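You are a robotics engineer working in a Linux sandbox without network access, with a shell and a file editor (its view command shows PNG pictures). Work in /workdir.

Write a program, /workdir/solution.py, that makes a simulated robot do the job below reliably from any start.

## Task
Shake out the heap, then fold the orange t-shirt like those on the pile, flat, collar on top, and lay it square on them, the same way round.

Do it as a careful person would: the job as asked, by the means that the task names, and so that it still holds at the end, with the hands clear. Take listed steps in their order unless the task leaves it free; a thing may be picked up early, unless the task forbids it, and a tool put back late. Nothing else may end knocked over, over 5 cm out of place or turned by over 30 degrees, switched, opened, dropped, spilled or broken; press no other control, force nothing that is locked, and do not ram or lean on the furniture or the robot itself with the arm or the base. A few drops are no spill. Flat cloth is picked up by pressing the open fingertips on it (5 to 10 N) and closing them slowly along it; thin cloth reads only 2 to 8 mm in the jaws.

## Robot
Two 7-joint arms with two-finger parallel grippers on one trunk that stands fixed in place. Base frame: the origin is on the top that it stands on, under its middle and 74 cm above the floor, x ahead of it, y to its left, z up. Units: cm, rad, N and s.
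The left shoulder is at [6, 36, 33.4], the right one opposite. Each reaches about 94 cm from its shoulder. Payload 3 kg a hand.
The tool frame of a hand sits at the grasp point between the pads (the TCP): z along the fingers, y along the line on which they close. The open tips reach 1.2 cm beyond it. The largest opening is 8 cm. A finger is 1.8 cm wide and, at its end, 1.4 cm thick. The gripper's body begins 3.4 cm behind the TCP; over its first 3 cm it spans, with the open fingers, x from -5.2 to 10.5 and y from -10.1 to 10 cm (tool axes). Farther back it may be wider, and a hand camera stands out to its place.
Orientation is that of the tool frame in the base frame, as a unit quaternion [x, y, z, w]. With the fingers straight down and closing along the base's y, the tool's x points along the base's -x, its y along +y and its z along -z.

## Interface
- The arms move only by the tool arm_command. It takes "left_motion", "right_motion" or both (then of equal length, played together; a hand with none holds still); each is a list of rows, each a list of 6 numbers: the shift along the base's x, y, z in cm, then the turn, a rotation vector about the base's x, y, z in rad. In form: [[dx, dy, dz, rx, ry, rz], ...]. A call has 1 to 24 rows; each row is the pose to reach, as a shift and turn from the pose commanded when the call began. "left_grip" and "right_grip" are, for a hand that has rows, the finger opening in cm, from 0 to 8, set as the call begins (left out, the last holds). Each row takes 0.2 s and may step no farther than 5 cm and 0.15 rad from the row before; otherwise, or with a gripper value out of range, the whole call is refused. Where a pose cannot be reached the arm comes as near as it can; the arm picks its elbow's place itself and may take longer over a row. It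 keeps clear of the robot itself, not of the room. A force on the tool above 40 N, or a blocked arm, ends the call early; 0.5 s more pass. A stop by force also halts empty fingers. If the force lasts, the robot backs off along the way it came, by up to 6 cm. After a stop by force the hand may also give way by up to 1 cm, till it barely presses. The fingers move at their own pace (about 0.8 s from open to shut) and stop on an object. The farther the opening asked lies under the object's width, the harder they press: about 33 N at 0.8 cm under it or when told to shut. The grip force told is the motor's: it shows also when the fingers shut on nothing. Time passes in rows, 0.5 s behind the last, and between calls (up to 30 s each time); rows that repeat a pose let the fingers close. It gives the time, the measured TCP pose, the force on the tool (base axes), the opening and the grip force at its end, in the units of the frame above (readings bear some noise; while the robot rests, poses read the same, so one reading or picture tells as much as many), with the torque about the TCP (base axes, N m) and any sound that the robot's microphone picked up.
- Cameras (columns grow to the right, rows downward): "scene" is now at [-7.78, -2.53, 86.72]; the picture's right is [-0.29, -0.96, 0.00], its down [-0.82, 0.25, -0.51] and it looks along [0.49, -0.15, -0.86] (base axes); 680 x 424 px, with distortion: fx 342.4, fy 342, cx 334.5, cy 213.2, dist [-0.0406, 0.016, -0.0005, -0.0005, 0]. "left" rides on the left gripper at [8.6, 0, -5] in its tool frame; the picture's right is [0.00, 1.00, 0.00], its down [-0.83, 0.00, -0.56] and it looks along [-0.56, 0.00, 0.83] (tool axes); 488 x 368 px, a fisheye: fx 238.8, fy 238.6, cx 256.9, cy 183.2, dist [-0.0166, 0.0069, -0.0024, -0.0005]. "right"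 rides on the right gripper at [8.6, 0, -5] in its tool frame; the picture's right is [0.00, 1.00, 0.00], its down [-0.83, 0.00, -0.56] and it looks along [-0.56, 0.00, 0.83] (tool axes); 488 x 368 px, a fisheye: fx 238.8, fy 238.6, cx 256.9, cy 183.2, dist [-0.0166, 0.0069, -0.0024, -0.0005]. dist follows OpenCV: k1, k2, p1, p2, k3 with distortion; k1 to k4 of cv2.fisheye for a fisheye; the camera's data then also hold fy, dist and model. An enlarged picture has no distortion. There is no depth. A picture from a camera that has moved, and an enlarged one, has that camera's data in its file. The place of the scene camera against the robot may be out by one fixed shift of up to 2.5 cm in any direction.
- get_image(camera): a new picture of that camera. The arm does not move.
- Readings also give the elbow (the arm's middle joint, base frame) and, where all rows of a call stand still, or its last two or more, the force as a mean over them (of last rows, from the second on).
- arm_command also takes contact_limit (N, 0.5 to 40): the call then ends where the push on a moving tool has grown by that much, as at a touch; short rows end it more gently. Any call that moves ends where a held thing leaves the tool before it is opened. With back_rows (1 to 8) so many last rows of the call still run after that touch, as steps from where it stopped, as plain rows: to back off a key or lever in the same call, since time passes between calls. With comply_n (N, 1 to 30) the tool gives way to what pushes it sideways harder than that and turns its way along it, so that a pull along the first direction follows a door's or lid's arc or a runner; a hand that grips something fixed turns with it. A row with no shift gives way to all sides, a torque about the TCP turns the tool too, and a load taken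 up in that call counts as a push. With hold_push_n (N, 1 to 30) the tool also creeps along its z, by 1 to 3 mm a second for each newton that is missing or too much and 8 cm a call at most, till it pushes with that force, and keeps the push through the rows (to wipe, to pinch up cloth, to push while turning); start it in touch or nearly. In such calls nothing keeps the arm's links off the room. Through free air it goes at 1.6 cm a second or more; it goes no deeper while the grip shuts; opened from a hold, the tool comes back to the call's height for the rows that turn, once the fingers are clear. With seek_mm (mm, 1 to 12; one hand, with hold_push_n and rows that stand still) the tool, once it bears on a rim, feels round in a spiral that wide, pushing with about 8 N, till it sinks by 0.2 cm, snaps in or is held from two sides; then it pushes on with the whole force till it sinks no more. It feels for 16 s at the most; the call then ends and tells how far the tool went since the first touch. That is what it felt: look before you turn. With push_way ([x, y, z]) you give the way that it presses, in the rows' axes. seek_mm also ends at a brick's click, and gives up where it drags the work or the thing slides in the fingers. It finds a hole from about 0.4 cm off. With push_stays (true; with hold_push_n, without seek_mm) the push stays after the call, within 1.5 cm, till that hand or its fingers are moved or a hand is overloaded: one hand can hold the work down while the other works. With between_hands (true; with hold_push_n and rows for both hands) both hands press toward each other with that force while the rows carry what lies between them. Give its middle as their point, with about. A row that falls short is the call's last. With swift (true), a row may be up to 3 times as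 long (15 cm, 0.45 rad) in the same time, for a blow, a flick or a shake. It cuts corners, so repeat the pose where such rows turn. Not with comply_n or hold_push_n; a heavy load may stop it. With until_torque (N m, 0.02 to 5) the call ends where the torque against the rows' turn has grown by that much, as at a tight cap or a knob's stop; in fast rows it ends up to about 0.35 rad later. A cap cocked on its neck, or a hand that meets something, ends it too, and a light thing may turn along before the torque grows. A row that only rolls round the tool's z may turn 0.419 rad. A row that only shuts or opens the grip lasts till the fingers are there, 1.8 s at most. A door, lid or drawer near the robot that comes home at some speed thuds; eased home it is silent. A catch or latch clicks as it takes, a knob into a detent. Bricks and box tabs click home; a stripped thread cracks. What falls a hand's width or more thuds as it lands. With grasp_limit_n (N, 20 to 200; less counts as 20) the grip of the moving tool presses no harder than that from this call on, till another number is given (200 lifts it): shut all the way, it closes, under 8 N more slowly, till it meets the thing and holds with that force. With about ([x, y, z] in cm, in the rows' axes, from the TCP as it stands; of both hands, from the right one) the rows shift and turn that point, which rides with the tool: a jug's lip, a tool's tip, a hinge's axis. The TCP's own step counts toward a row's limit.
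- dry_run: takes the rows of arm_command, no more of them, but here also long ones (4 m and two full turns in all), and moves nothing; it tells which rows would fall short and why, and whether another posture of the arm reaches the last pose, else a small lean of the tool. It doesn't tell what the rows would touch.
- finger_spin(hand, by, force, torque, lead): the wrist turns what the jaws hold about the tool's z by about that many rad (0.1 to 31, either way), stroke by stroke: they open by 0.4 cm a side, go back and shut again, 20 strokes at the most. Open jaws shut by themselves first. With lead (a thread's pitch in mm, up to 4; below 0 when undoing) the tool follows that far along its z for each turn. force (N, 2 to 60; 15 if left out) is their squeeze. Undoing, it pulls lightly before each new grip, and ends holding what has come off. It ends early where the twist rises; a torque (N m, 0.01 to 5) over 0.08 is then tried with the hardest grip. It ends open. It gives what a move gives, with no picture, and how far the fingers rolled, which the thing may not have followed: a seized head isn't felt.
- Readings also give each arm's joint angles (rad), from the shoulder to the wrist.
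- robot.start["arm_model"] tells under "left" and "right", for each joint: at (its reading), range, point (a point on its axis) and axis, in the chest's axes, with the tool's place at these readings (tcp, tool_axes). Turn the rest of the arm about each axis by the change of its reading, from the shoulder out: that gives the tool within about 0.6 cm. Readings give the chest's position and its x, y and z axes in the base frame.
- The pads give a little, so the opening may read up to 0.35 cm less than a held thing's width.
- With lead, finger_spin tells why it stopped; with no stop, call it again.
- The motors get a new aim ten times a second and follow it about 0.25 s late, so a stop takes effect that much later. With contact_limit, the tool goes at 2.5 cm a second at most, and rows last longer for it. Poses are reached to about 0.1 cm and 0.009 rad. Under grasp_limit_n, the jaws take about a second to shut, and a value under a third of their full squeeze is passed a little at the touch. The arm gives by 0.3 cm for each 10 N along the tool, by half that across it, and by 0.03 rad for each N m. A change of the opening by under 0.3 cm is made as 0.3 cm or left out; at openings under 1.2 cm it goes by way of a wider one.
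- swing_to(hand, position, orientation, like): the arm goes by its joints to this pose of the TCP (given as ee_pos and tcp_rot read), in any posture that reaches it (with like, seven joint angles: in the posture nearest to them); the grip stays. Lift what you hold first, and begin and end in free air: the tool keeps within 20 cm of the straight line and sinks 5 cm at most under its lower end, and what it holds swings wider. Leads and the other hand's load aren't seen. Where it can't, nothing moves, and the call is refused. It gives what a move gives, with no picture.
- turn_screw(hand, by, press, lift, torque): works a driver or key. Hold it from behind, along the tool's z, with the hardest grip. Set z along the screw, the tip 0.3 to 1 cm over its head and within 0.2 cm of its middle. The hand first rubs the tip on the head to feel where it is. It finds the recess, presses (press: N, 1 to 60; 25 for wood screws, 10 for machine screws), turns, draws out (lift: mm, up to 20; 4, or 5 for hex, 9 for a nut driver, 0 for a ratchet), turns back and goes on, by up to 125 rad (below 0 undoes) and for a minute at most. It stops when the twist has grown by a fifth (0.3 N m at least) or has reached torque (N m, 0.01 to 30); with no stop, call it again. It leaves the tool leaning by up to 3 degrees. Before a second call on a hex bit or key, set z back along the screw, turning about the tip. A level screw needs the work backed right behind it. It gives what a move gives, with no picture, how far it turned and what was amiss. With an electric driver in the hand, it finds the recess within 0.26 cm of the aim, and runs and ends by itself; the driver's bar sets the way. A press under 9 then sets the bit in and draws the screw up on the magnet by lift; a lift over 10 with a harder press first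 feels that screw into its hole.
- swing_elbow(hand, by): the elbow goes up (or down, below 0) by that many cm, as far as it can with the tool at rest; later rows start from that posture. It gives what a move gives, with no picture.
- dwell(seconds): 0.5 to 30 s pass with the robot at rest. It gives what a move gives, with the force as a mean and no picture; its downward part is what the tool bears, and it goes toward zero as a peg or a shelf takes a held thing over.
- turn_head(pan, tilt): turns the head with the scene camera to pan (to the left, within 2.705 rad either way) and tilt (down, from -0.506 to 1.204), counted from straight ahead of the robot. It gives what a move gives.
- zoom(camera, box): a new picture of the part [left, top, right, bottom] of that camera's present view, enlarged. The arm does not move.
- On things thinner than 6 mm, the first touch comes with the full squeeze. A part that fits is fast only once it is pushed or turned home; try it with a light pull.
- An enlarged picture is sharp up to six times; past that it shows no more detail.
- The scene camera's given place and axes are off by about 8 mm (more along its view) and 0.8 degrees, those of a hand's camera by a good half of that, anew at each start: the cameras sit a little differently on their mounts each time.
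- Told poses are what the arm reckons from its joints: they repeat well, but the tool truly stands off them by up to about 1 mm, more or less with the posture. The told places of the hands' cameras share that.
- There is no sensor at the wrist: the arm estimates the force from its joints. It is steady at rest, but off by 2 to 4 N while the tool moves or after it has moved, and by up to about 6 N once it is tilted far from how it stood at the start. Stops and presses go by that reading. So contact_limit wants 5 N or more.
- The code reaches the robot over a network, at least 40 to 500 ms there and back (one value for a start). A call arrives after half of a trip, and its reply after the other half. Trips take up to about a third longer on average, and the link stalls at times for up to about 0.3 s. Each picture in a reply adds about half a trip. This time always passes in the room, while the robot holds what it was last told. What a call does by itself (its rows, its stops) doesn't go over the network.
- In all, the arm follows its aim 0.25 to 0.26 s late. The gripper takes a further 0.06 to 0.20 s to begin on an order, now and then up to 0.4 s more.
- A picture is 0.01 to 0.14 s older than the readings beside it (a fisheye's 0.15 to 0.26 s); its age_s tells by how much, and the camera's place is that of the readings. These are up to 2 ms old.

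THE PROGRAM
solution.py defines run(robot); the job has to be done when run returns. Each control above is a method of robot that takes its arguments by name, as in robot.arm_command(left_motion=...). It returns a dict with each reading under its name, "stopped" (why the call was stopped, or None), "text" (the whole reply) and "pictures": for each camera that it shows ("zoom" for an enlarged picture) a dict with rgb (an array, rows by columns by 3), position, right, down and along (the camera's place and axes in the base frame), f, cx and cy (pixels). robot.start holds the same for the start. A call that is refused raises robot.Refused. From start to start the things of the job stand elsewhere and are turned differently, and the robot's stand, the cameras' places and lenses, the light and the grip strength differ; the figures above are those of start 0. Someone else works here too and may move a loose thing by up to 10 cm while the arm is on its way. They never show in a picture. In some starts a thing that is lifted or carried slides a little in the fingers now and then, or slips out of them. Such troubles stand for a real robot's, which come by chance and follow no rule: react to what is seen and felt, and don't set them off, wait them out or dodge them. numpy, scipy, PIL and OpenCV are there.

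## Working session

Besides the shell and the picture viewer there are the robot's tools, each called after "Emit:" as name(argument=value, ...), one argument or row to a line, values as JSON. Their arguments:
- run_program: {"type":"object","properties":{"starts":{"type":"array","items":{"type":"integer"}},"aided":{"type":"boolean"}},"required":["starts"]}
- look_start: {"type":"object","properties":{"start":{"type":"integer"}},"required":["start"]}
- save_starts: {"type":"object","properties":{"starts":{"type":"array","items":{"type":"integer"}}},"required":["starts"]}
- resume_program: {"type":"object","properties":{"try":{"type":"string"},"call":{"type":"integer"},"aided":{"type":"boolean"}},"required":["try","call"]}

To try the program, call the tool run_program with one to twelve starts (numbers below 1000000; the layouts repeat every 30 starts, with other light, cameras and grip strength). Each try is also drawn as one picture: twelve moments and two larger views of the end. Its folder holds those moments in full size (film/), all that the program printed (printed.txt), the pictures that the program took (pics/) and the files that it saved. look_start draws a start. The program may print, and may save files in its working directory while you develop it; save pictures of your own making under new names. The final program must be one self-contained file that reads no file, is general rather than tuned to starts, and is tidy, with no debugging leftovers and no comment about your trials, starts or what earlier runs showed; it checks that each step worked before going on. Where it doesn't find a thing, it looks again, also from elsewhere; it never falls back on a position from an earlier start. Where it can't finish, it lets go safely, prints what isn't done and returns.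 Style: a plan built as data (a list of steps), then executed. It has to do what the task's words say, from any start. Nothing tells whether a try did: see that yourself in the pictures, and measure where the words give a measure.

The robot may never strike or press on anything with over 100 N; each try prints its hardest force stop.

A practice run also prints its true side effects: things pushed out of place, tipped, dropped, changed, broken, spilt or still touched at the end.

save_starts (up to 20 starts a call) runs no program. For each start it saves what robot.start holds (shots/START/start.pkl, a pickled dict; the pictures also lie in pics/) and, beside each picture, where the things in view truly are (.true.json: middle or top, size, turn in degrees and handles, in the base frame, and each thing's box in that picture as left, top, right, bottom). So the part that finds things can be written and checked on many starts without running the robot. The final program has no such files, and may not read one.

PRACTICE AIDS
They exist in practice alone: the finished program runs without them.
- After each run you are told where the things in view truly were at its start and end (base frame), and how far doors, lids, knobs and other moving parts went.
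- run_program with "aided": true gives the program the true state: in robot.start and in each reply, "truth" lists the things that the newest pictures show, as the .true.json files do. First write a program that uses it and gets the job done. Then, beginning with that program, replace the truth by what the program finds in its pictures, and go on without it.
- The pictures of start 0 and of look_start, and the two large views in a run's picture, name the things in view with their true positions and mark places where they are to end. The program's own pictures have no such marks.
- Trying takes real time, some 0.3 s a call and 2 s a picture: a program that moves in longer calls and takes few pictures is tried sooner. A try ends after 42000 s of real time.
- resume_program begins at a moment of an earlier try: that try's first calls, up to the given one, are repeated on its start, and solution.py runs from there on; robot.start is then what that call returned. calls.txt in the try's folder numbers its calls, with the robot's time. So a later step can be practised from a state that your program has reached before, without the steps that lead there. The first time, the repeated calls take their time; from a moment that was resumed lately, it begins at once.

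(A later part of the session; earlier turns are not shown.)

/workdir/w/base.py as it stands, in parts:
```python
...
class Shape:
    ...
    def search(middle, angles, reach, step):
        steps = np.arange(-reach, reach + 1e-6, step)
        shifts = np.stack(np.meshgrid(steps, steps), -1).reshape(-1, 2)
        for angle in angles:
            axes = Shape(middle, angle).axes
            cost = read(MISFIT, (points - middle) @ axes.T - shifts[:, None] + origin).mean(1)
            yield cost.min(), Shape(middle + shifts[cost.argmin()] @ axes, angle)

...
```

Emit:
run_program(
  starts=[0,1,2,3,4,5,6,7,9,13,15,20],
  aided=true,
)

```text
start 0: the program ran to its end; ended at 172 s after 92 calls; force stops 0; side effects: none; picture: runs/010_start0/film.png
truly, at the start (base frame, cm): orange t-shirt middle [39.4, -17.6, 2.7], its own corners (two of the hem, then the upper outer ends) [[38.8, -16.8, 0.1], [39.7, -22.6, 0.1], [40.3, -26.6, 0.2], [38.2, -8.5, 0.1]], the middle of its top edge [34.6, -27.2, 0.3], 24% lying open
truly, at the end (base frame, cm): orange t-shirt middle [36.0, -8.0, 0.8], its own corners (two of the hem, then the upper outer ends) [[49.3, 13.4, 1.2], [30.1, 13.0, 2.9], [37.0, -15.3, 0.5], [57.1, -17.8, 1.4]], the middle of its top edge [33.7, -18.8, 0.7], 65% lying open
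the shirt would not lie open
wall 5026

start 1: the program ran to its end; ended at 205 s after 112 calls; force stops 0; side effects: none; picture: runs/010_start1/film.png
truly, at the start (base frame, cm): orange t-shirt middle [40.8, -19.8, 2.8], its own corners (two of the hem, then the upper outer ends) [[46.9, -22.1, 0.2], [44.7, -13.1, 0.2], [41.9, -10.2, 0.1], [44.5, -28.3, 0.1]], the middle of its top edge [31.0, -16.9, 0.2], 20% lying open
truly, at the end (base frame, cm): orange t-shirt middle [37.7, -15.6, 0.5], its own corners (two of the hem, then the upper outer ends) [[58.4, -19.5, -6.9], [49.4, 7.2, 0.8], [25.0, 1.2, 1.6], [42.7, -30.8, 0.1]], the middle of its top edge [30.0, -24.1, 1.1], 73% lying open; folded orange t-shirt middle [39.0, 30.2, 3.9], turned 90.0 degrees; folded orange t-shirt middle [38.0, 29.9, 1.8], turned 88.0 degrees; shirt board middle [38.5, 29.7, 0.4], turned 89.0 degrees
the shirt would not lie open
wall 3472

start 2: the program ran to its end; ended at 178 s after 93 calls; force stops 1, the hardest at 52 N; side effects: none; picture: runs/010_start2/film.png
truly, at the start (base frame, cm): orange t-shirt middle [40.7, -18.8, 2.8], its own corners (two of the hem, then the upper outer ends) [[46.1, -15.0, 0.2], [37.4, -11.8, 0.2], [33.5, -12.5, 0.1], [49.9, -20.4, 0.1]], the middle of its top edge [32.9, -25.3, 0.2], 20% lying open
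truly, at the end (base frame, cm): orange t-shirt middle [42.9, -13.1, 0.2], its own corners (two of the hem, then the upper outer ends) [[28.9, -27.4, 0.6], [23.9, -3.6, 3.4], [55.4, -9.1, 0.2], [58.1, -25.3, 0.9]], the middle of its top edge [57.7, -9.6, -5.3], 66% lying open
the shirt would not lie open
wall 4899

start 3: the program ran to its end; ended at 233 s after 121 calls; force stops 0; side effects: none; picture: runs/010_start3/film.png
truly, at the start (base frame, cm): orange t-shirt middle [40.3, -18.3, 2.8], its own corners (two of the hem, then the upper outer ends) [[42.3, -12.1, 0.2], [33.5, -14.7, 0.2], [30.7, -17.6, 0.1], [48.6, -14.2, 0.1]], the middle of its top edge [37.8, -28.2, 0.2], 20% lying open
truly, at the end (base frame, cm): orange t-shirt middle [34.6, -7.0, 0.9], its own corners (two of the hem, then the upper outer ends) [[32.1, -28.4, 0.2], [41.7, -27.0, 0.5], [45.8, -0.2, 3.1], [34.5, -1.3, 0.8]], the middle of its top edge [35.0, 3.8, 1.4], 62% lying open
the shirt would not lie open
wall 4006

start 4: the program ran to its end; ended at 232 s after 121 calls; force stops 0; side effects: none; picture: runs/010_start4/film.png
truly, at the start (base frame, cm): orange t-shirt middle [38.8, -19.0, 2.8], its own corners (two of the hem, then the upper outer ends) [[32.3, -17.9, 0.2], [36.2, -26.3, 0.2], [39.4, -28.6, 0.1], [33.5, -11.3, 0.1]], the middle of its top edge [48.9, -20.0, 0.2], 20% lying open
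truly, at the end (base frame, cm): orange t-shirt middle [33.2, 30.6, 6.2], its own corners (two of the hem, then the upper outer ends) [[41.8, 40.7, 6.6], [41.1, 39.4, 6.9], [31.9, 17.4, 0.9], [27.5, 19.7, 0.9]], the middle of its top edge [35.0, 23.4, 2.6], 25% lying open
wall 5335

start 5: the program ran to its end; ended at 206 s after 104 calls; force stops 1, the hardest at 50 N; side effects: none; picture: runs/010_start5/film.png
truly, at the start (base frame, cm): orange t-shirt middle [40.1, -20.3, 2.8], its own corners (two of the hem, then the upper outer ends) [[42.8, -26.3, 0.2], [47.6, -18.5, 0.2], [47.7, -14.4, 0.1], [36.7, -29.0, 0.1]], the middle of its top edge [35.3, -11.3, 0.2], 20% lying open
truly, at the end (base frame, cm): orange t-shirt middle [36.0, -15.8, 0.9], its own corners (two of the hem, then the upper outer ends) [[44.0, -35.9, 1.7], [37.2, -33.8, 0.6], [32.4, -4.1, 0.5], [36.0, -10.1, 1.9]], the middle of its top edge [31.5, 2.5, 0.2], 50% lying open
a grip is out of reach
wall 5160

start 6: the program ran to its end; ended at 235 s after 114 calls; force stops 0; side effects: none; picture: runs/010_start6/film.png
truly, at the start (base frame, cm): orange t-shirt middle [41.5, -19.4, 2.7], its own corners (two of the hem, then the upper outer ends) [[42.5, -19.0, 0.1], [36.6, -18.4, 0.1], [32.6, -17.9, 0.2], [50.6, -20.4, 0.1]], the middle of its top edge [33.4, -12.3, 0.3], 24% lying open
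truly, at the end (base frame, cm): orange t-shirt middle [39.1, -14.6, 0.3], its own corners (two of the hem, then the upper outer ends) [[48.1, -33.9, 0.2], [30.4, -29.0, 3.5], [23.1, 2.2, 1.1], [57.4, -8.7, -8.8]], the middle of its top edge [42.3, 3.5, 0.2], 76% lying open; folded orange t-shirt middle [31.0, 28.3, 3.9], turned 109.0 degrees; folded orange t-shirt middle [30.1, 27.3, 1.8], turned 107.0 degrees; shirt board middle [30.6, 27.7, 0.4], turned 108.0 degrees
the shirt would not lie open
wall 4035

start 7: the program ran to its end; ended at 168 s after 92 calls; force stops 0; side effects: none; picture: runs/010_start7/film.png
truly, at the start (base frame, cm): orange t-shirt middle [40.7, -18.7, 2.8], its own corners (two of the hem, then the upper outer ends) [[45.8, -14.6, 0.2], [37.0, -12.0, 0.2], [33.0, -12.9, 0.1], [50.0, -19.8, 0.1]], the middle of its top edge [33.3, -25.7, 0.2], 20% lying open
truly, at the end (base frame, cm): orange t-shirt middle [37.4, -10.6, 0.7], its own corners (two of the hem, then the upper outer ends) [[36.4, 6.9, 0.2], [27.1, 2.1, 2.8], [33.6, -21.1, 1.4], [57.9, -6.5, -4.3]], the middle of its top edge [44.4, -25.2, 0.2], 66% lying open
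the shirt would not lie open
wall 4597

start 9: the program ran to its end; ended at 182 s after 92 calls; force stops 0; side effects: none; picture: runs/010_start9/film.png
truly, at the start (base frame, cm): orange t-shirt middle [40.5, -17.8, 2.7], its own corners (two of the hem, then the upper outer ends) [[40.5, -16.7, 0.1], [37.8, -21.9, 0.1], [35.8, -25.4, 0.2], [45.0, -9.8, 0.1]], the middle of its top edge [30.9, -22.4, 0.3], 25% lying open
truly, at the end (base frame, cm): orange t-shirt middle [37.2, -13.3, 0.2], its own corners (two of the hem, then the upper outer ends) [[45.3, 12.8, 0.3], [23.6, 5.0, 1.6], [27.3, -30.5, 1.1], [57.5, -17.0, -7.0]], the middle of its top edge [42.0, -32.3, 0.2], 87% lying open
the shirt would not lie open
wall 4862

start 13: the program ran to its end; ended at 213 s after 120 calls; force stops 0; side effects: none; picture: runs/010_start13/film.png
truly, at the start (base frame, cm): orange t-shirt middle [40.2, -20.3, 2.8], its own corners (two of the hem, then the upper outer ends) [[43.2, -26.1, 0.2], [47.5, -18.0, 0.2], [47.4, -14.0, 0.1], [37.3, -29.2, 0.1]], the middle of its top edge [34.9, -11.6, 0.2], 21% lying open
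truly, at the end (base frame, cm): orange t-shirt middle [39.3, -11.4, 0.3], its own corners (two of the hem, then the upper outer ends) [[58.0, -27.3, -2.3], [56.9, -1.6, -5.1], [35.7, 11.8, 0.3], [26.0, -26.5, 1.5]], the middle of its top edge [22.4, -7.7, 0.2], 74% lying open
the shirt would not lie open
wall 4023

start 15: the program ran to its end; ended at 206 s after 112 calls; force stops 0; side effects: none; picture: runs/010_start15/film.png
truly, at the start (base frame, cm): orange t-shirt middle [39.2, -17.7, 2.7], its own corners (two of the hem, then the upper outer ends) [[38.5, -17.0, 0.1], [40.2, -22.6, 0.1], [41.2, -26.4, 0.2], [36.8, -8.9, 0.1]], the middle of its top edge [35.7, -27.8, 0.3], 24% lying open
truly, at the end (base frame, cm): orange t-shirt middle [37.9, -11.5, 0.7], its own corners (two of the hem, then the upper outer ends) [[52.2, -3.3, 0.7], [57.1, -13.9, -5.5], [44.0, -25.9, 0.1], [23.8, -4.9, 3.0]], the middle of its top edge [27.6, -18.8, 1.8], 63% lying open
the shirt would not lie open
wall 5311

start 20: the program ran to its end; ended at 189 s after 93 calls; force stops 0; side effects: none; picture: runs/010_start20/film.png
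truly, at the start (base frame, cm): orange t-shirt middle [39.1, -18.4, 2.8], its own corners (two of the hem, then the upper outer ends) [[34.6, -13.7, 0.2], [32.7, -22.7, 0.2], [34.0, -26.6, 0.1], [39.4, -9.1, 0.1]], the middle of its top edge [46.7, -25.3, 0.2], 20% lying open
truly, at the end (base frame, cm): orange t-shirt middle [33.0, -14.8, 0.9], its own corners (two of the hem, then the upper outer ends) [[33.1, -9.5, 0.6], [21.2, 3.0, 3.4], [51.6, -0.6, 0.9], [32.2, -36.1, 1.3]], the middle of its top edge [45.4, -24.7, 1.2], 61% lying open
the shirt would not lie open
wall 5265
```

```bash
cd /workdir/runs; for s in 0 1 2 3 4 5 6 7 9 13 15 20; do echo "== $s"; grep -E "variant|ROUND|TAUT|FACE|folded\?|TROUBLE|END|MEASURE|SWING|limit at" 010_start$s/log.txt | sed -e 's/.*limit at/limit at/' | cut -c1-90 | tr '\n' ';' | sed -e 's/ROUND/\nR/g' -e 's/np.float64//g'; echo; done
```

```text
== 0
variant 2.4 8.3;TAUT 48.4;
R t=78 area 0.45 matched 46 spilt 7;TAUT 39.0;SWING left;
R t=114 area 0.63 matched 68 spilt 2;TAUT 29.0;
R t=143 area 0.82 matched 73 spilt 0;TAUT 29.3;FACE hanging 0.0 laid 0.1;
R t=172 area 0.72 matched 65 spilt 1;END the shirt would not lie open;
== 1
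variant 1.3 8.3;TROUBLE the trailing end is not in sight;
R t=45 area 0.21 matched 40 spilt 0;TAUT 47.5;
R t=94 area 0.64 matched 66 spilt 8;TAUT 30.3;
R t=125 area 0.77 matched 67 spilt 11;TROUBLE a hand fell short of its pose;SWING right;
R t=137 area 0.77 matched 62 spilt 12;TROUBLE a hand fell short of its pose;SWING right;
R t=149 area 0.77 matched 62 spilt 11;TROUBLE a hand fell short of its pose;SWING right;
R t=162 area 0.77 matched 62 spilt 11;TROUBLE a hand fell short of its pose;SWING right;
R t=174 area 0.77 matched 62 spilt 12;TROUBLE a hand fell short of its pose;SWING right;
R t=187 area 0.77 matched 67 spilt 11;TROUBLE a hand fell short of its pose;SWING right;
R t=198 area 0.77 matched 62 spilt 12;TROUBLE a hand fell short of its pose;END the shirt would not lie open;
== 2
variant 1.3 7.2;TAUT 43.0;
R t=78 area 0.49 matched 55 spilt 21;TAUT 35.7;SWING left;SWING right;
R t=117 area 0.85 matched 76 spilt 0;limit at 52 N (the readings are from after the stop); the commanded pose is now the measur;TAUT 28.7;
R t=142 area 0.87 matched 89 spilt 0;TAUT 25.0;
R t=178 area 0.67 matched 61 spilt 4;END the shirt would not lie open;
== 3
variant 2.4 7.2;TAUT 46.5;
R t=76 area 0.44 matched 46 spilt 5;TAUT 26.9;SWING left;
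R t=107 area 0.61 matched 61 spilt 15;TAUT 28.3;
R t=145 area 0.68 matched 56 spilt 0;TROUBLE stopped in row 11 (left hand): the arm was blocked (arm near the other arm); the c;SWING left;
R t=158 area 0.68 matched 56 spilt 0;TROUBLE stopped in row 11 (left hand): the arm was blocked (arm near the other arm); the c;SWING left;
R t=172 area 0.68 matched 56 spilt 0;TROUBLE stopped in row 11 (left hand): the arm was blocked (arm near the other arm); the c;SWING left;
R t=185 area 0.68 matched 56 spilt 0;TROUBLE stopped in row 11 (left hand): the arm was blocked (arm near the other arm); the c;SWING left;
R t=198 area 0.68 matched 56 spilt 0;TROUBLE stopped in row 11 (left hand): the arm was blocked (arm near the other arm); the c;SWING left;
R t=213 area 0.68 matched 56 spilt 0;TROUBLE stopped in row 11 (left hand): the arm was blocked (arm near the other arm); the c;SWING left;
R t=225 area 0.68 matched 56 spilt 0;TROUBLE stopped in row 11 (left hand): the arm was blocked (arm near the other arm); the c;END the shirt would not lie open;
== 4
variant 2.4 8.3;TAUT 43.4;
R t=79 area 0.39 matched 47 spilt 8;TAUT 36.2;SWING left;
R t=111 area 0.86 matched 74 spilt 0;TAUT 25.1;FACE hanging 2.2 laid 0.0;SWING right;
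R t=149 area 0.83 matched 87 spilt 9;folded? band 1.00 edge [10.6 10.5 10.  10.1 10.6];MEASURE strip [31.5 -7. ] -92 [19.9 41.4] fill 0.98;SWING left;MEASURE packet [ 30.7 -16. ] -92 [20.1 23.4] fill 0.95;
== 5
variant 1.3 7.2;TROUBLE the trailing end is not in sight;
R t=45 area 0.21 matched 40 spilt 0;TAUT 58.3;limit at 50 N (the readings are from after the stop); the commanded pose is now the measur;limit at 50 N (the readings are from after the stop); the commanded pose is now the measur;
R t=105 area 0.30 matched 43 spilt 5;TAUT 28.5;SWING right;
R t=143 area 0.83 matched 89 spilt 0;TAUT 27.6;FACE hanging 13.2 laid 0.0;
R t=185 area 0.75 matched 87 spilt 0;folded? band 1.00 edge [ 7.1  7.5  8.2  9.3 10.1];MEASURE strip [ 36.4 -17.1] 106 [18.8 40.5] fill 0.97;END a grip is out of reach;
== 6
variant 1.3 7.2;TROUBLE the trailing end is not in sight;
R t=44 area 0.21 matched 38 spilt 0;TAUT 50.7;SWING left;
R t=104 area 0.59 matched 68 spilt 0;TAUT 30.5;SWING right;
R t=149 area 0.81 matched 69 spilt 2;TROUBLE a hand fell short of its pose;SWING right;
R t=162 area 0.81 matched 70 spilt 2;TROUBLE a hand fell short of its pose;SWING right;
R t=175 area 0.81 matched 70 spilt 2;TROUBLE a hand fell short of its pose;SWING right;
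R t=189 area 0.81 matched 70 spilt 2;TROUBLE a hand fell short of its pose;SWING right;
R t=202 area 0.81 matched 71 spilt 1;TROUBLE a hand fell short of its pose;SWING right;
R t=215 area 0.81 matched 70 spilt 2;TROUBLE a hand fell short of its pose;SWING right;
R t=228 area 0.81 matched 70 spilt 2;TROUBLE a hand fell short of its pose;END the shirt would not lie open;
== 7
variant 2.4 7.2;TAUT 44.6;
R t=77 area 0.37 matched 54 spilt 7;TROUBLE the cloth slipped from the fingers;SWING right;
R t=107 area 0.33 matched 45 spilt 0;TAUT 36.4;SWING left;
R t=136 area 0.59 matched 65 spilt 0;TAUT 40.6;
R t=168 area 0.71 matched 53 spilt 0;END the shirt would not lie open;
== 9
variant 1.3 8.3;TAUT 47.8;
R t=81 area 0.42 matched 50 spilt 2;TAUT 36.0;SWING left;
R t=117 area 0.89 matched 92 spilt 2;TAUT 29.0;
R t=150 area 0.83 matched 93 spilt 0;TAUT 35.3;
R t=181 area 0.96 matched 75 spilt 13;END the shirt would not lie open;
== 13
variant 1.3 8.3;TROUBLE the trailing end is not in sight;
R t=38 area 0.22 matched 42 spilt 2;TAUT 51.9;
R t=86 area 0.63 matched 78 spilt 7;TAUT 35.3;
R t=120 area 0.88 matched 99 spilt 0;TROUBLE a hand fell short of its pose;
R t=126 area 0.89 matched 102 spilt 0;TAUT 27.5;
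R t=156 area 0.79 matched 62 spilt 0;TROUBLE stopped in row 13 (left hand): the arm was blocked (arm near the other arm); the c;SWING left;
R t=170 area 0.79 matched 63 spilt 0;TROUBLE stopped in row 13 (left hand): the arm was blocked (arm near the other arm); the c;SWING left;
R t=183 area 0.79 matched 63 spilt 0;TROUBLE stopped in row 13 (left hand): the arm was blocked (arm near the other arm); the c;SWING left;
R t=194 area 0.79 matched 62 spilt 0;TROUBLE stopped in row 14 (left hand): the arm was blocked (arm near the other arm); the c;SWING left;
R t=206 area 0.79 matched 62 spilt 0;TROUBLE stopped in row 13 (left hand): the arm was blocked (arm near the other arm); the c;END the shirt would not lie open;
== 15
variant 2.4 7.2;TAUT 49.1;
R t=70 area 0.27 matched 35 spilt 0;TAUT 44.2;SWING left;
R t=121 area 0.81 matched 82 spilt 10;TAUT 38.3;
R t=155 area 0.93 matched 98 spilt 2;TROUBLE a hand fell short of its pose;
R t=164 area 0.93 matched 99 spilt 3;TROUBLE a hand fell short of its pose;
R t=172 area 0.93 matched 98 spilt 2;TAUT 26.9;
R t=205 area 0.69 matched 70 spilt 1;END the shirt would not lie open;
== 20
variant 2.4 8.3;TAUT 42.4;
R t=78 area 0.41 matched 60 spilt 2;TAUT 35.4;SWING left;
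R t=111 area 0.75 matched 66 spilt 3;TAUT 31.0;
R t=147 area 0.73 matched 59 spilt 0;TAUT 39.7;SWING right;
R t=188 area 0.68 matched 85 spilt 1;END the shirt would not lie open;
```

```bash
cd /workdir; cat > w/rows.py <<'E'
import sys,glob,cv2,numpy as np,re
# rows.py out.png run size pattern starts...
out,run,size,pat=sys.argv[1:5]; size=int(size); rows=[]
for s in sys.argv[5:]:
    ims=[];last=None
    for f in sorted(glob.glob(f'/workdir/runs/{run}_start{s}/d*_*.png'),key=lambda f:int(re.search(r'/d(\d+)_',f).group(1))):
        if not re.search(pat,f.split('/')[-1]): continue
        im=cv2.imread(f)
        if im.shape[0]==576: im=im[60:500,330:860]
        im=cv2.resize(im,(int(size*1.2),size),interpolation=cv2.INTER_AREA)
        cv2.putText(im,s+':'+f.split('/')[-1][1:-4],(3,14),0,0.5,(255,255,255),2);cv2.putText(im,s+':'+f.split('/')[-1][1:-4],(3,14),0,0.5,(0,0,0),1)
        ims.append(im)
    rows.append(ims[:max(1,int(2000//(size*1.2)))])
n=max(map(len,rows))
cv2.imwrite(out,np.vstack([np.hstack(r+[np.zeros_like(rows[0][0])]*(n-len(r))) for r in rows]))
E
python3 w/rows.py /tmp/a.png 010 230 'survey|pair|strip|packet' 0 1 2 3 4 5; python3 w/rows.py /tmp/b.png 010 230 'survey|pair|strip|packet' 6 7 9 13 15 20
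```

```text
(no output)
```

View /tmp/a.png

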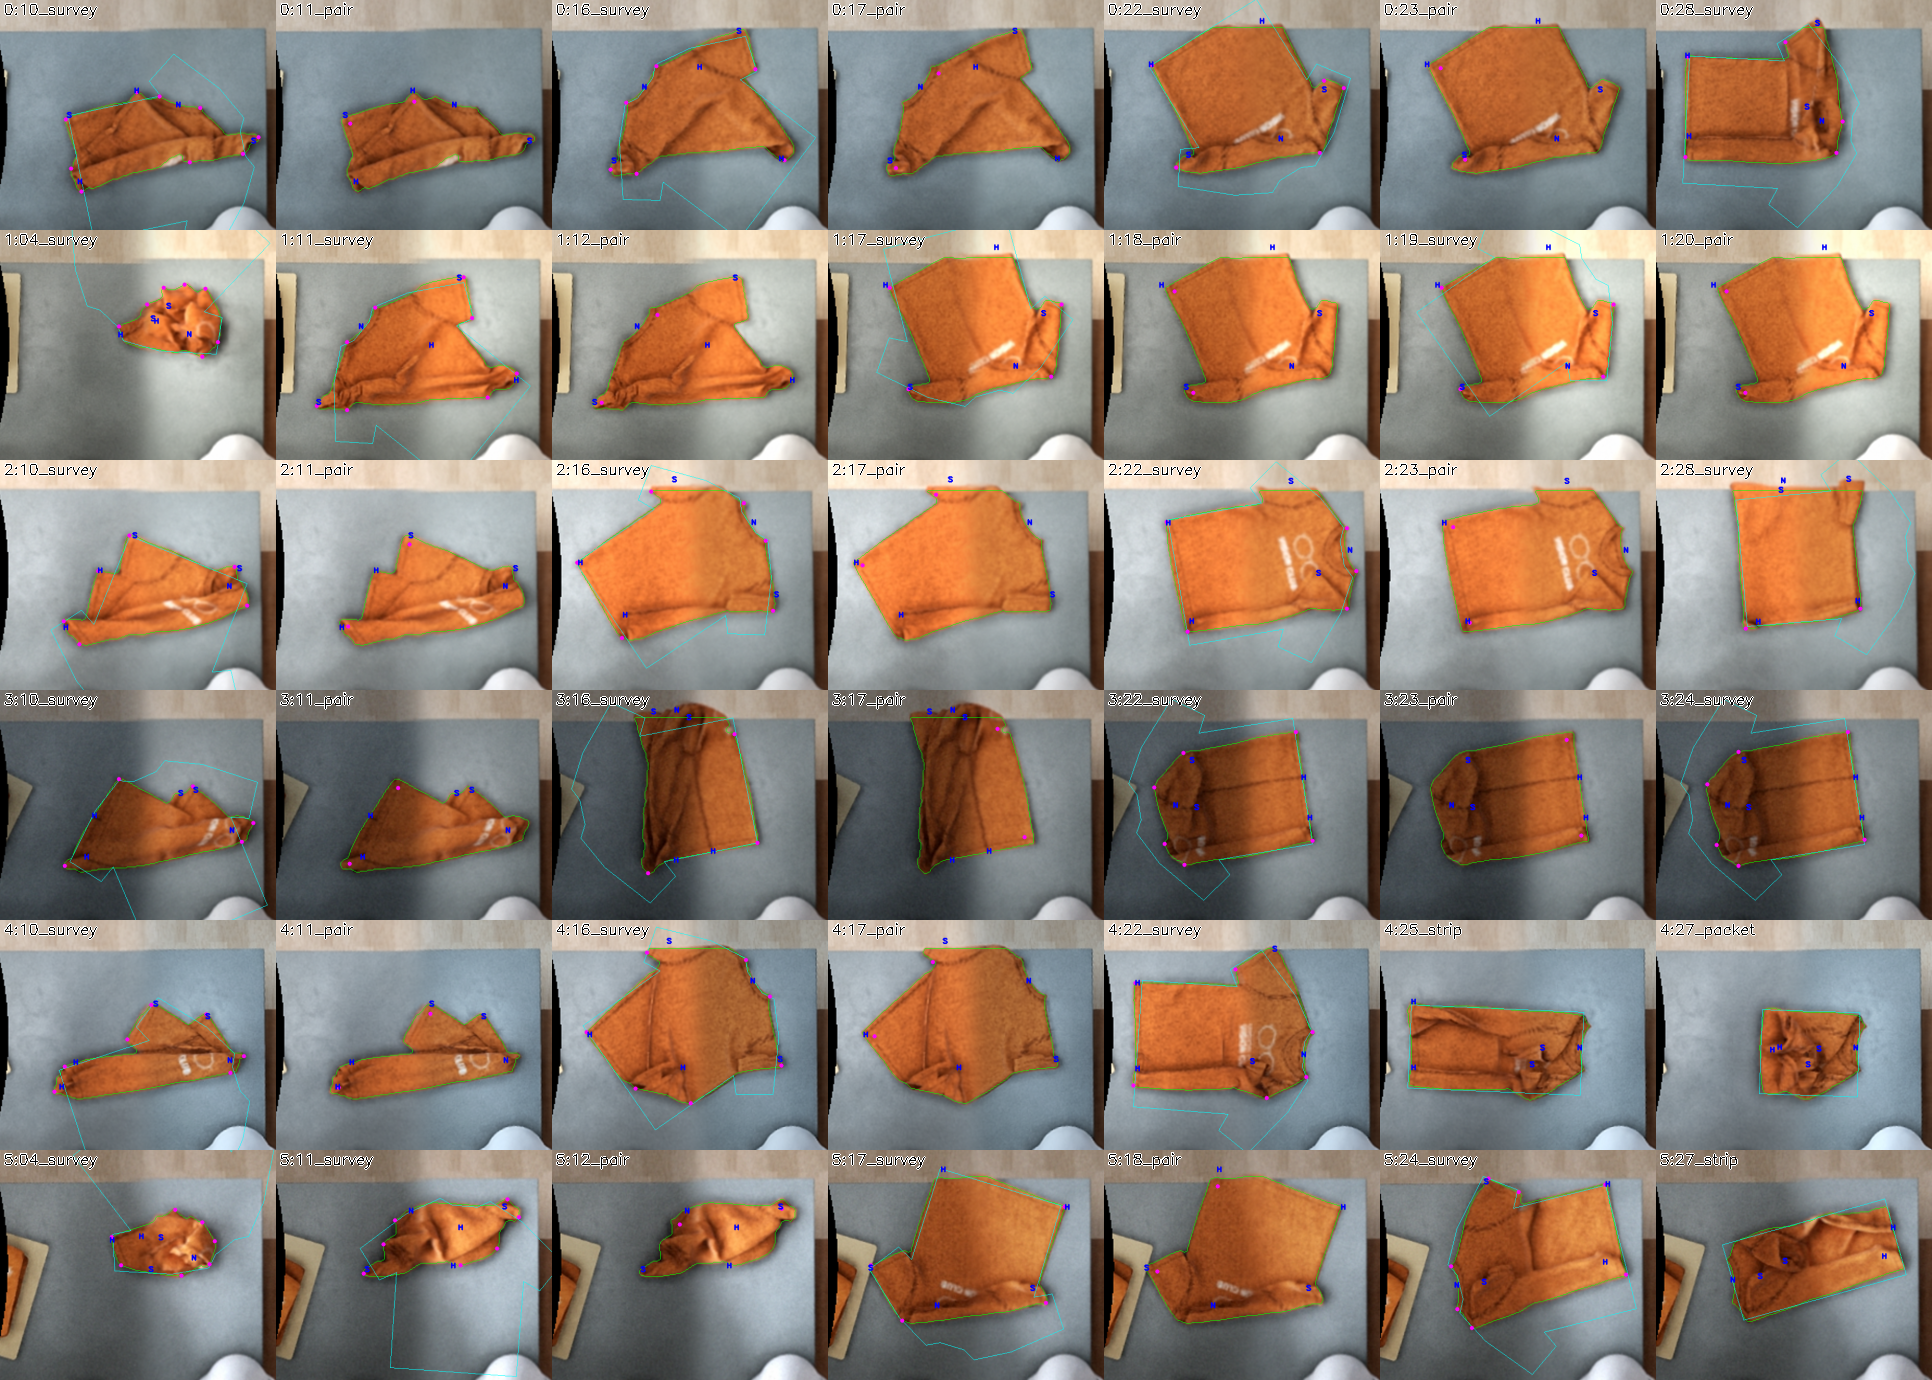

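View /tmp/b.png

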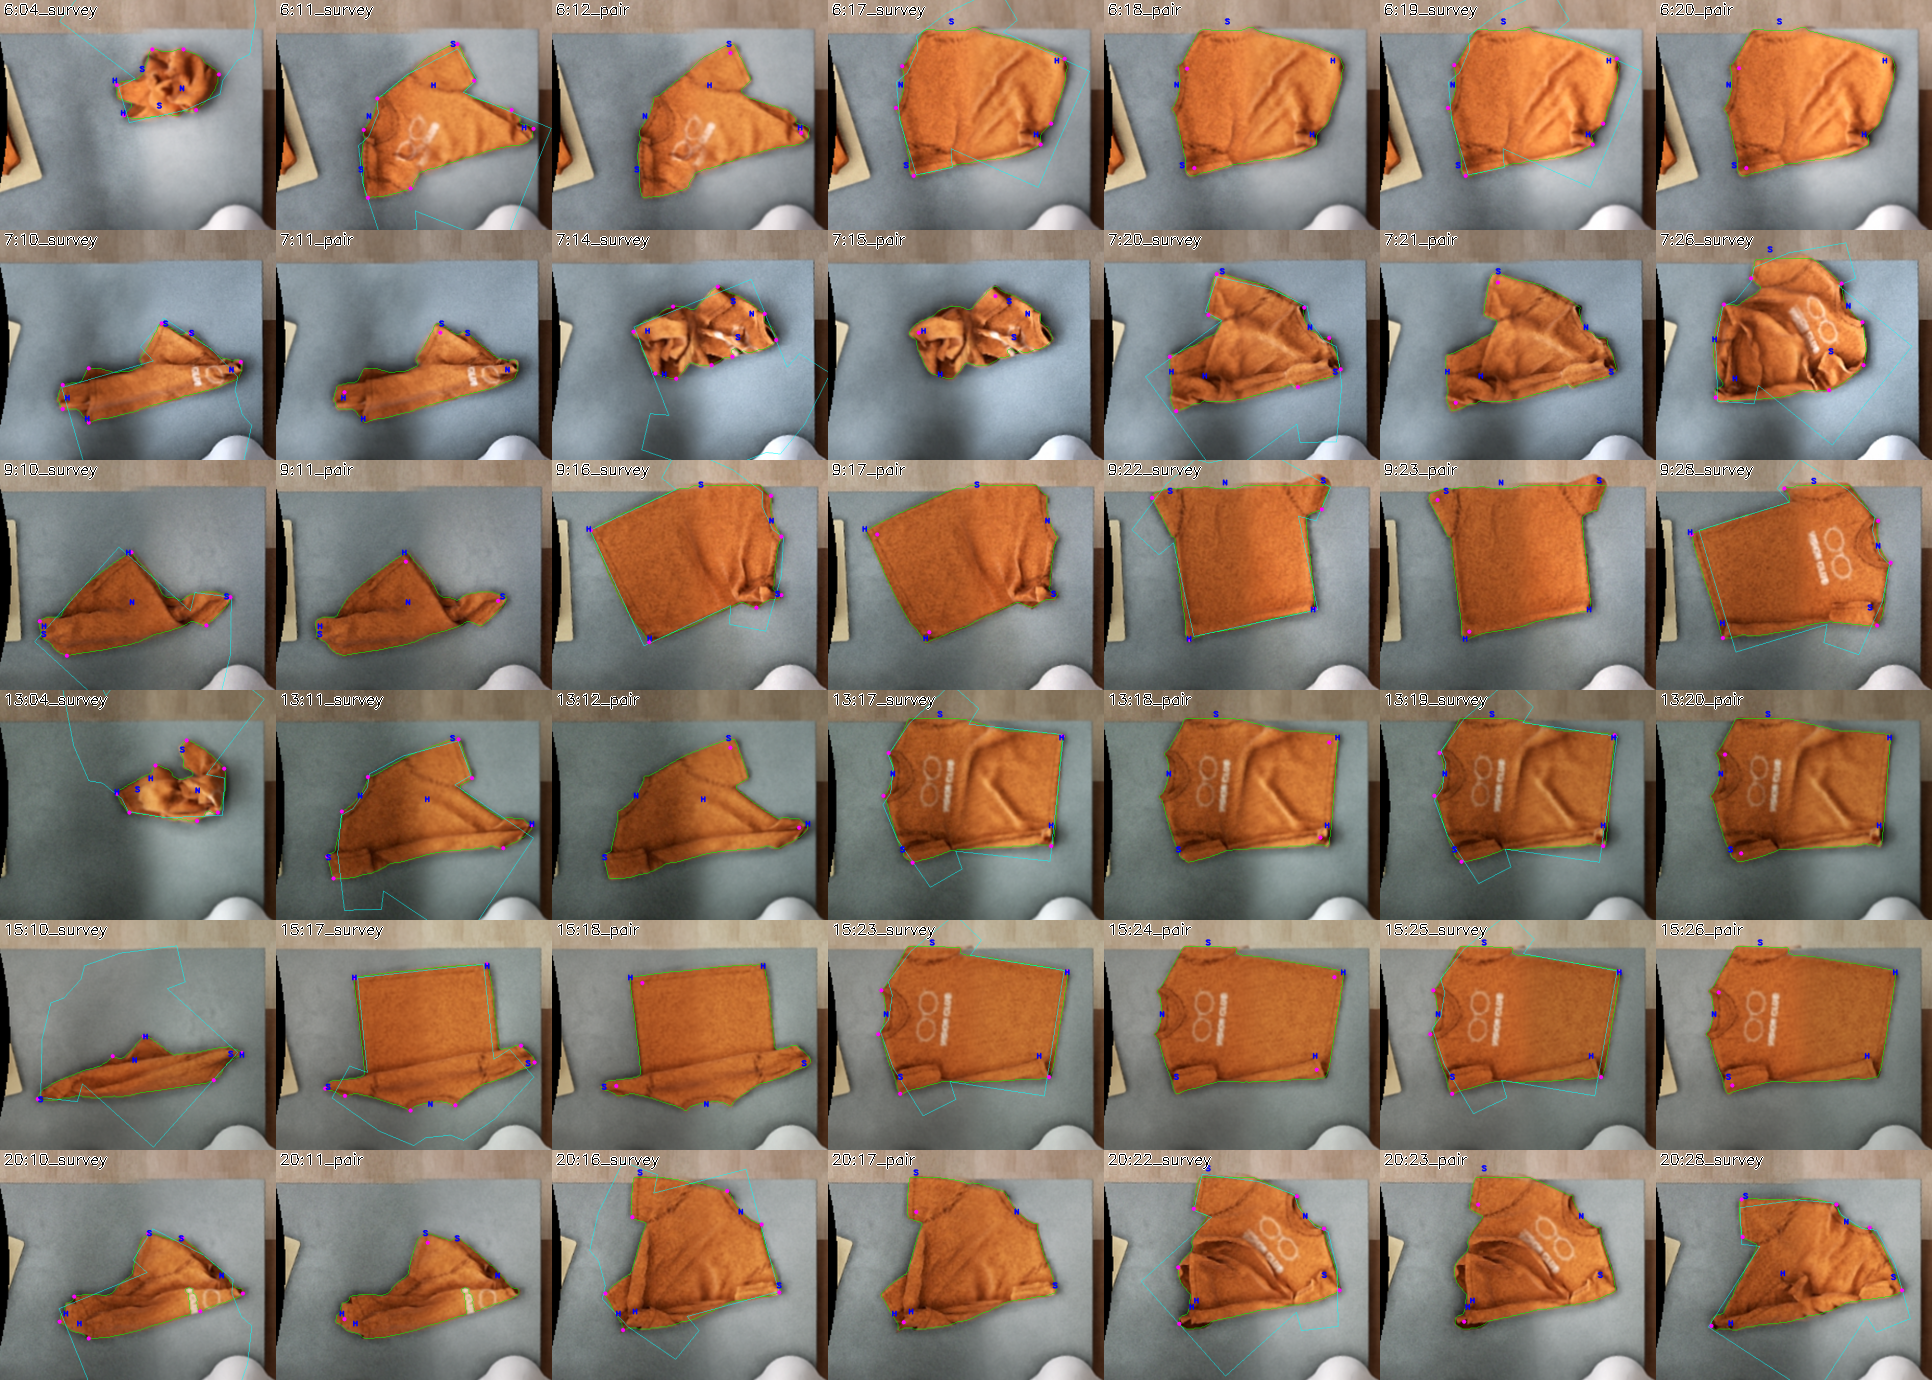

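```bash
cd /workdir; ls runs/010_start4 runs/010_start4/pics | tr '\n' ' '; cat > w/sel.py <<'E'
import sys,glob,cv2,numpy as np
# sel.py out cols size run_start n n n ...
out,cols,size=sys.argv[1],int(sys.argv[2]),int(sys.argv[3]); ims=[]; d=None
for a in sys.argv[4:]:
    if 'start' in a: d='/workdir/runs/'+a; continue
    f=(glob.glob(f'{d}/d{int(a):02d}_*.png') if a.isdigit() else glob.glob(f'{d}/pics/{a[1:]}*.png'))[0]
    im=cv2.imread(f)
    if im.shape[0]==576 and a.isdigit(): im=im[60:500,330:860] if 'pile' not in f else im[60:500,0:530]
    s=min(size/im.shape[0],size*1.2/im.shape[1]); im=cv2.resize(im,None,fx=s,fy=s,interpolation=cv2.INTER_AREA if s<1 else cv2.INTER_CUBIC)
    c=np.zeros((size,int(size*1.2)+1,3),np.uint8); c[:im.shape[0],:im.shape[1]]=im[:size]
    t=d.split('start')[1]+':'+f.split('/')[-1][:-4]
    cv2.putText(c,t,(3,14),0,0.5,(255,255,255),2);cv2.putText(c,t,(3,14),0,0.5,(0,0,0),1); ims.append(c)
while len(ims)%cols: ims.append(ims[0]*0)
cv2.imwrite(out,np.vstack([np.hstack(ims[i:i+cols]) for i in range(0,len(ims),cols)]))
E
python3 w/sel.py /tmp/a.png 4 400 010_start4 20 21 22 25 27 28 30 010_start5 22 23 24 27 28
```

```text
runs/010_start4: calls.txt d01_pile.png d02_heap.png d03_close.png d04_trail.png d05_close.png d06_trail.png d07_close.png d08_face.png d09_face.png d10_survey.png d11_pair.png d12_close.png d13_close.png d14_face.png d15_face.png d16_survey.png d17_pair.png d18_close.png d19_close.png d20_face.png d21_face.png d22_survey.png d23_close.png d24_close.png d25_strip.png d26_close.png d27_packet.png d28_pile.png d29_close.png d30_pile.png film film.png log.txt pics printed.txt solution.py  runs/010_start4/pics: 000_left.json 000_left.png 000_right.json 000_right.png 000_scene.json 000_scene.png 003_scene.json 003_scene.png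 004_right.json 004_right.png 006_left.json 006_left.png 008_left.json 008_left.png 011_left.json 011_left.png 012_right.json 012_right.png 014_right.json 014_right.png 024_left.json 024_left.png 026_left.json 026_left.png 035_right.json 035_right.png 037_right.json 037_right.png 045_zoom.json 045_zoom.png 048_zoom.json 048_zoom.png 054_left.json 054_left.png 055_right.json 055_right.png 057_left.json 057_left.png 058_right.json 058_right.png 066_zoom.json 066_zoom.png 069_zoom.json 069_zoom.png 076_left.json 076_left.png 077_right.json 077_right.png 079_left.json 079_left.png 080_right.json 080_right.png 088_zoom.json 088_zoom.png 091_zoom.json 091_zoom.png 097_left.json 097_left.png 098_right.json 098_right.png 101_left.json 101_left.png 102_right.json 102_right.png 110_left.json 110_left.png 111_right.json 111_right.png 112_zoom.json 112_zoom.png 115_left.json 115_left.png 125_left.json 125_left.png 126_right.json 126_right.png 127_zoom.json 127_zoom.png 129_left.json 129_left.png 131_left.json 131_left.png 133_left.json 133_left.png 140_scene.json 140_scene.png 144_left.json 144_left.png 146_left.json 146_left.png 149_zoom.json 149_zoom.png Traceback (most recent call last):
  File "/workdir/w/sel.py", line 6, in <module>
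    f=(glob.glob(f'{d}/d{int(a):02d}_*.png') if a.isdigit() else glob.glob(f'{d}/pics/{a[1:]}*.png'))[0]
      ~~~~~~~~~~~~~~~~~~~~~~~~~~~~~~~~~~~~~~~~~~~~~~~~~~~~~~~~~~~~~~~~~~~~~~~~~~~~~~~~~~~~~~~~~~~~~~~^^^
IndexError: list index out of range
```

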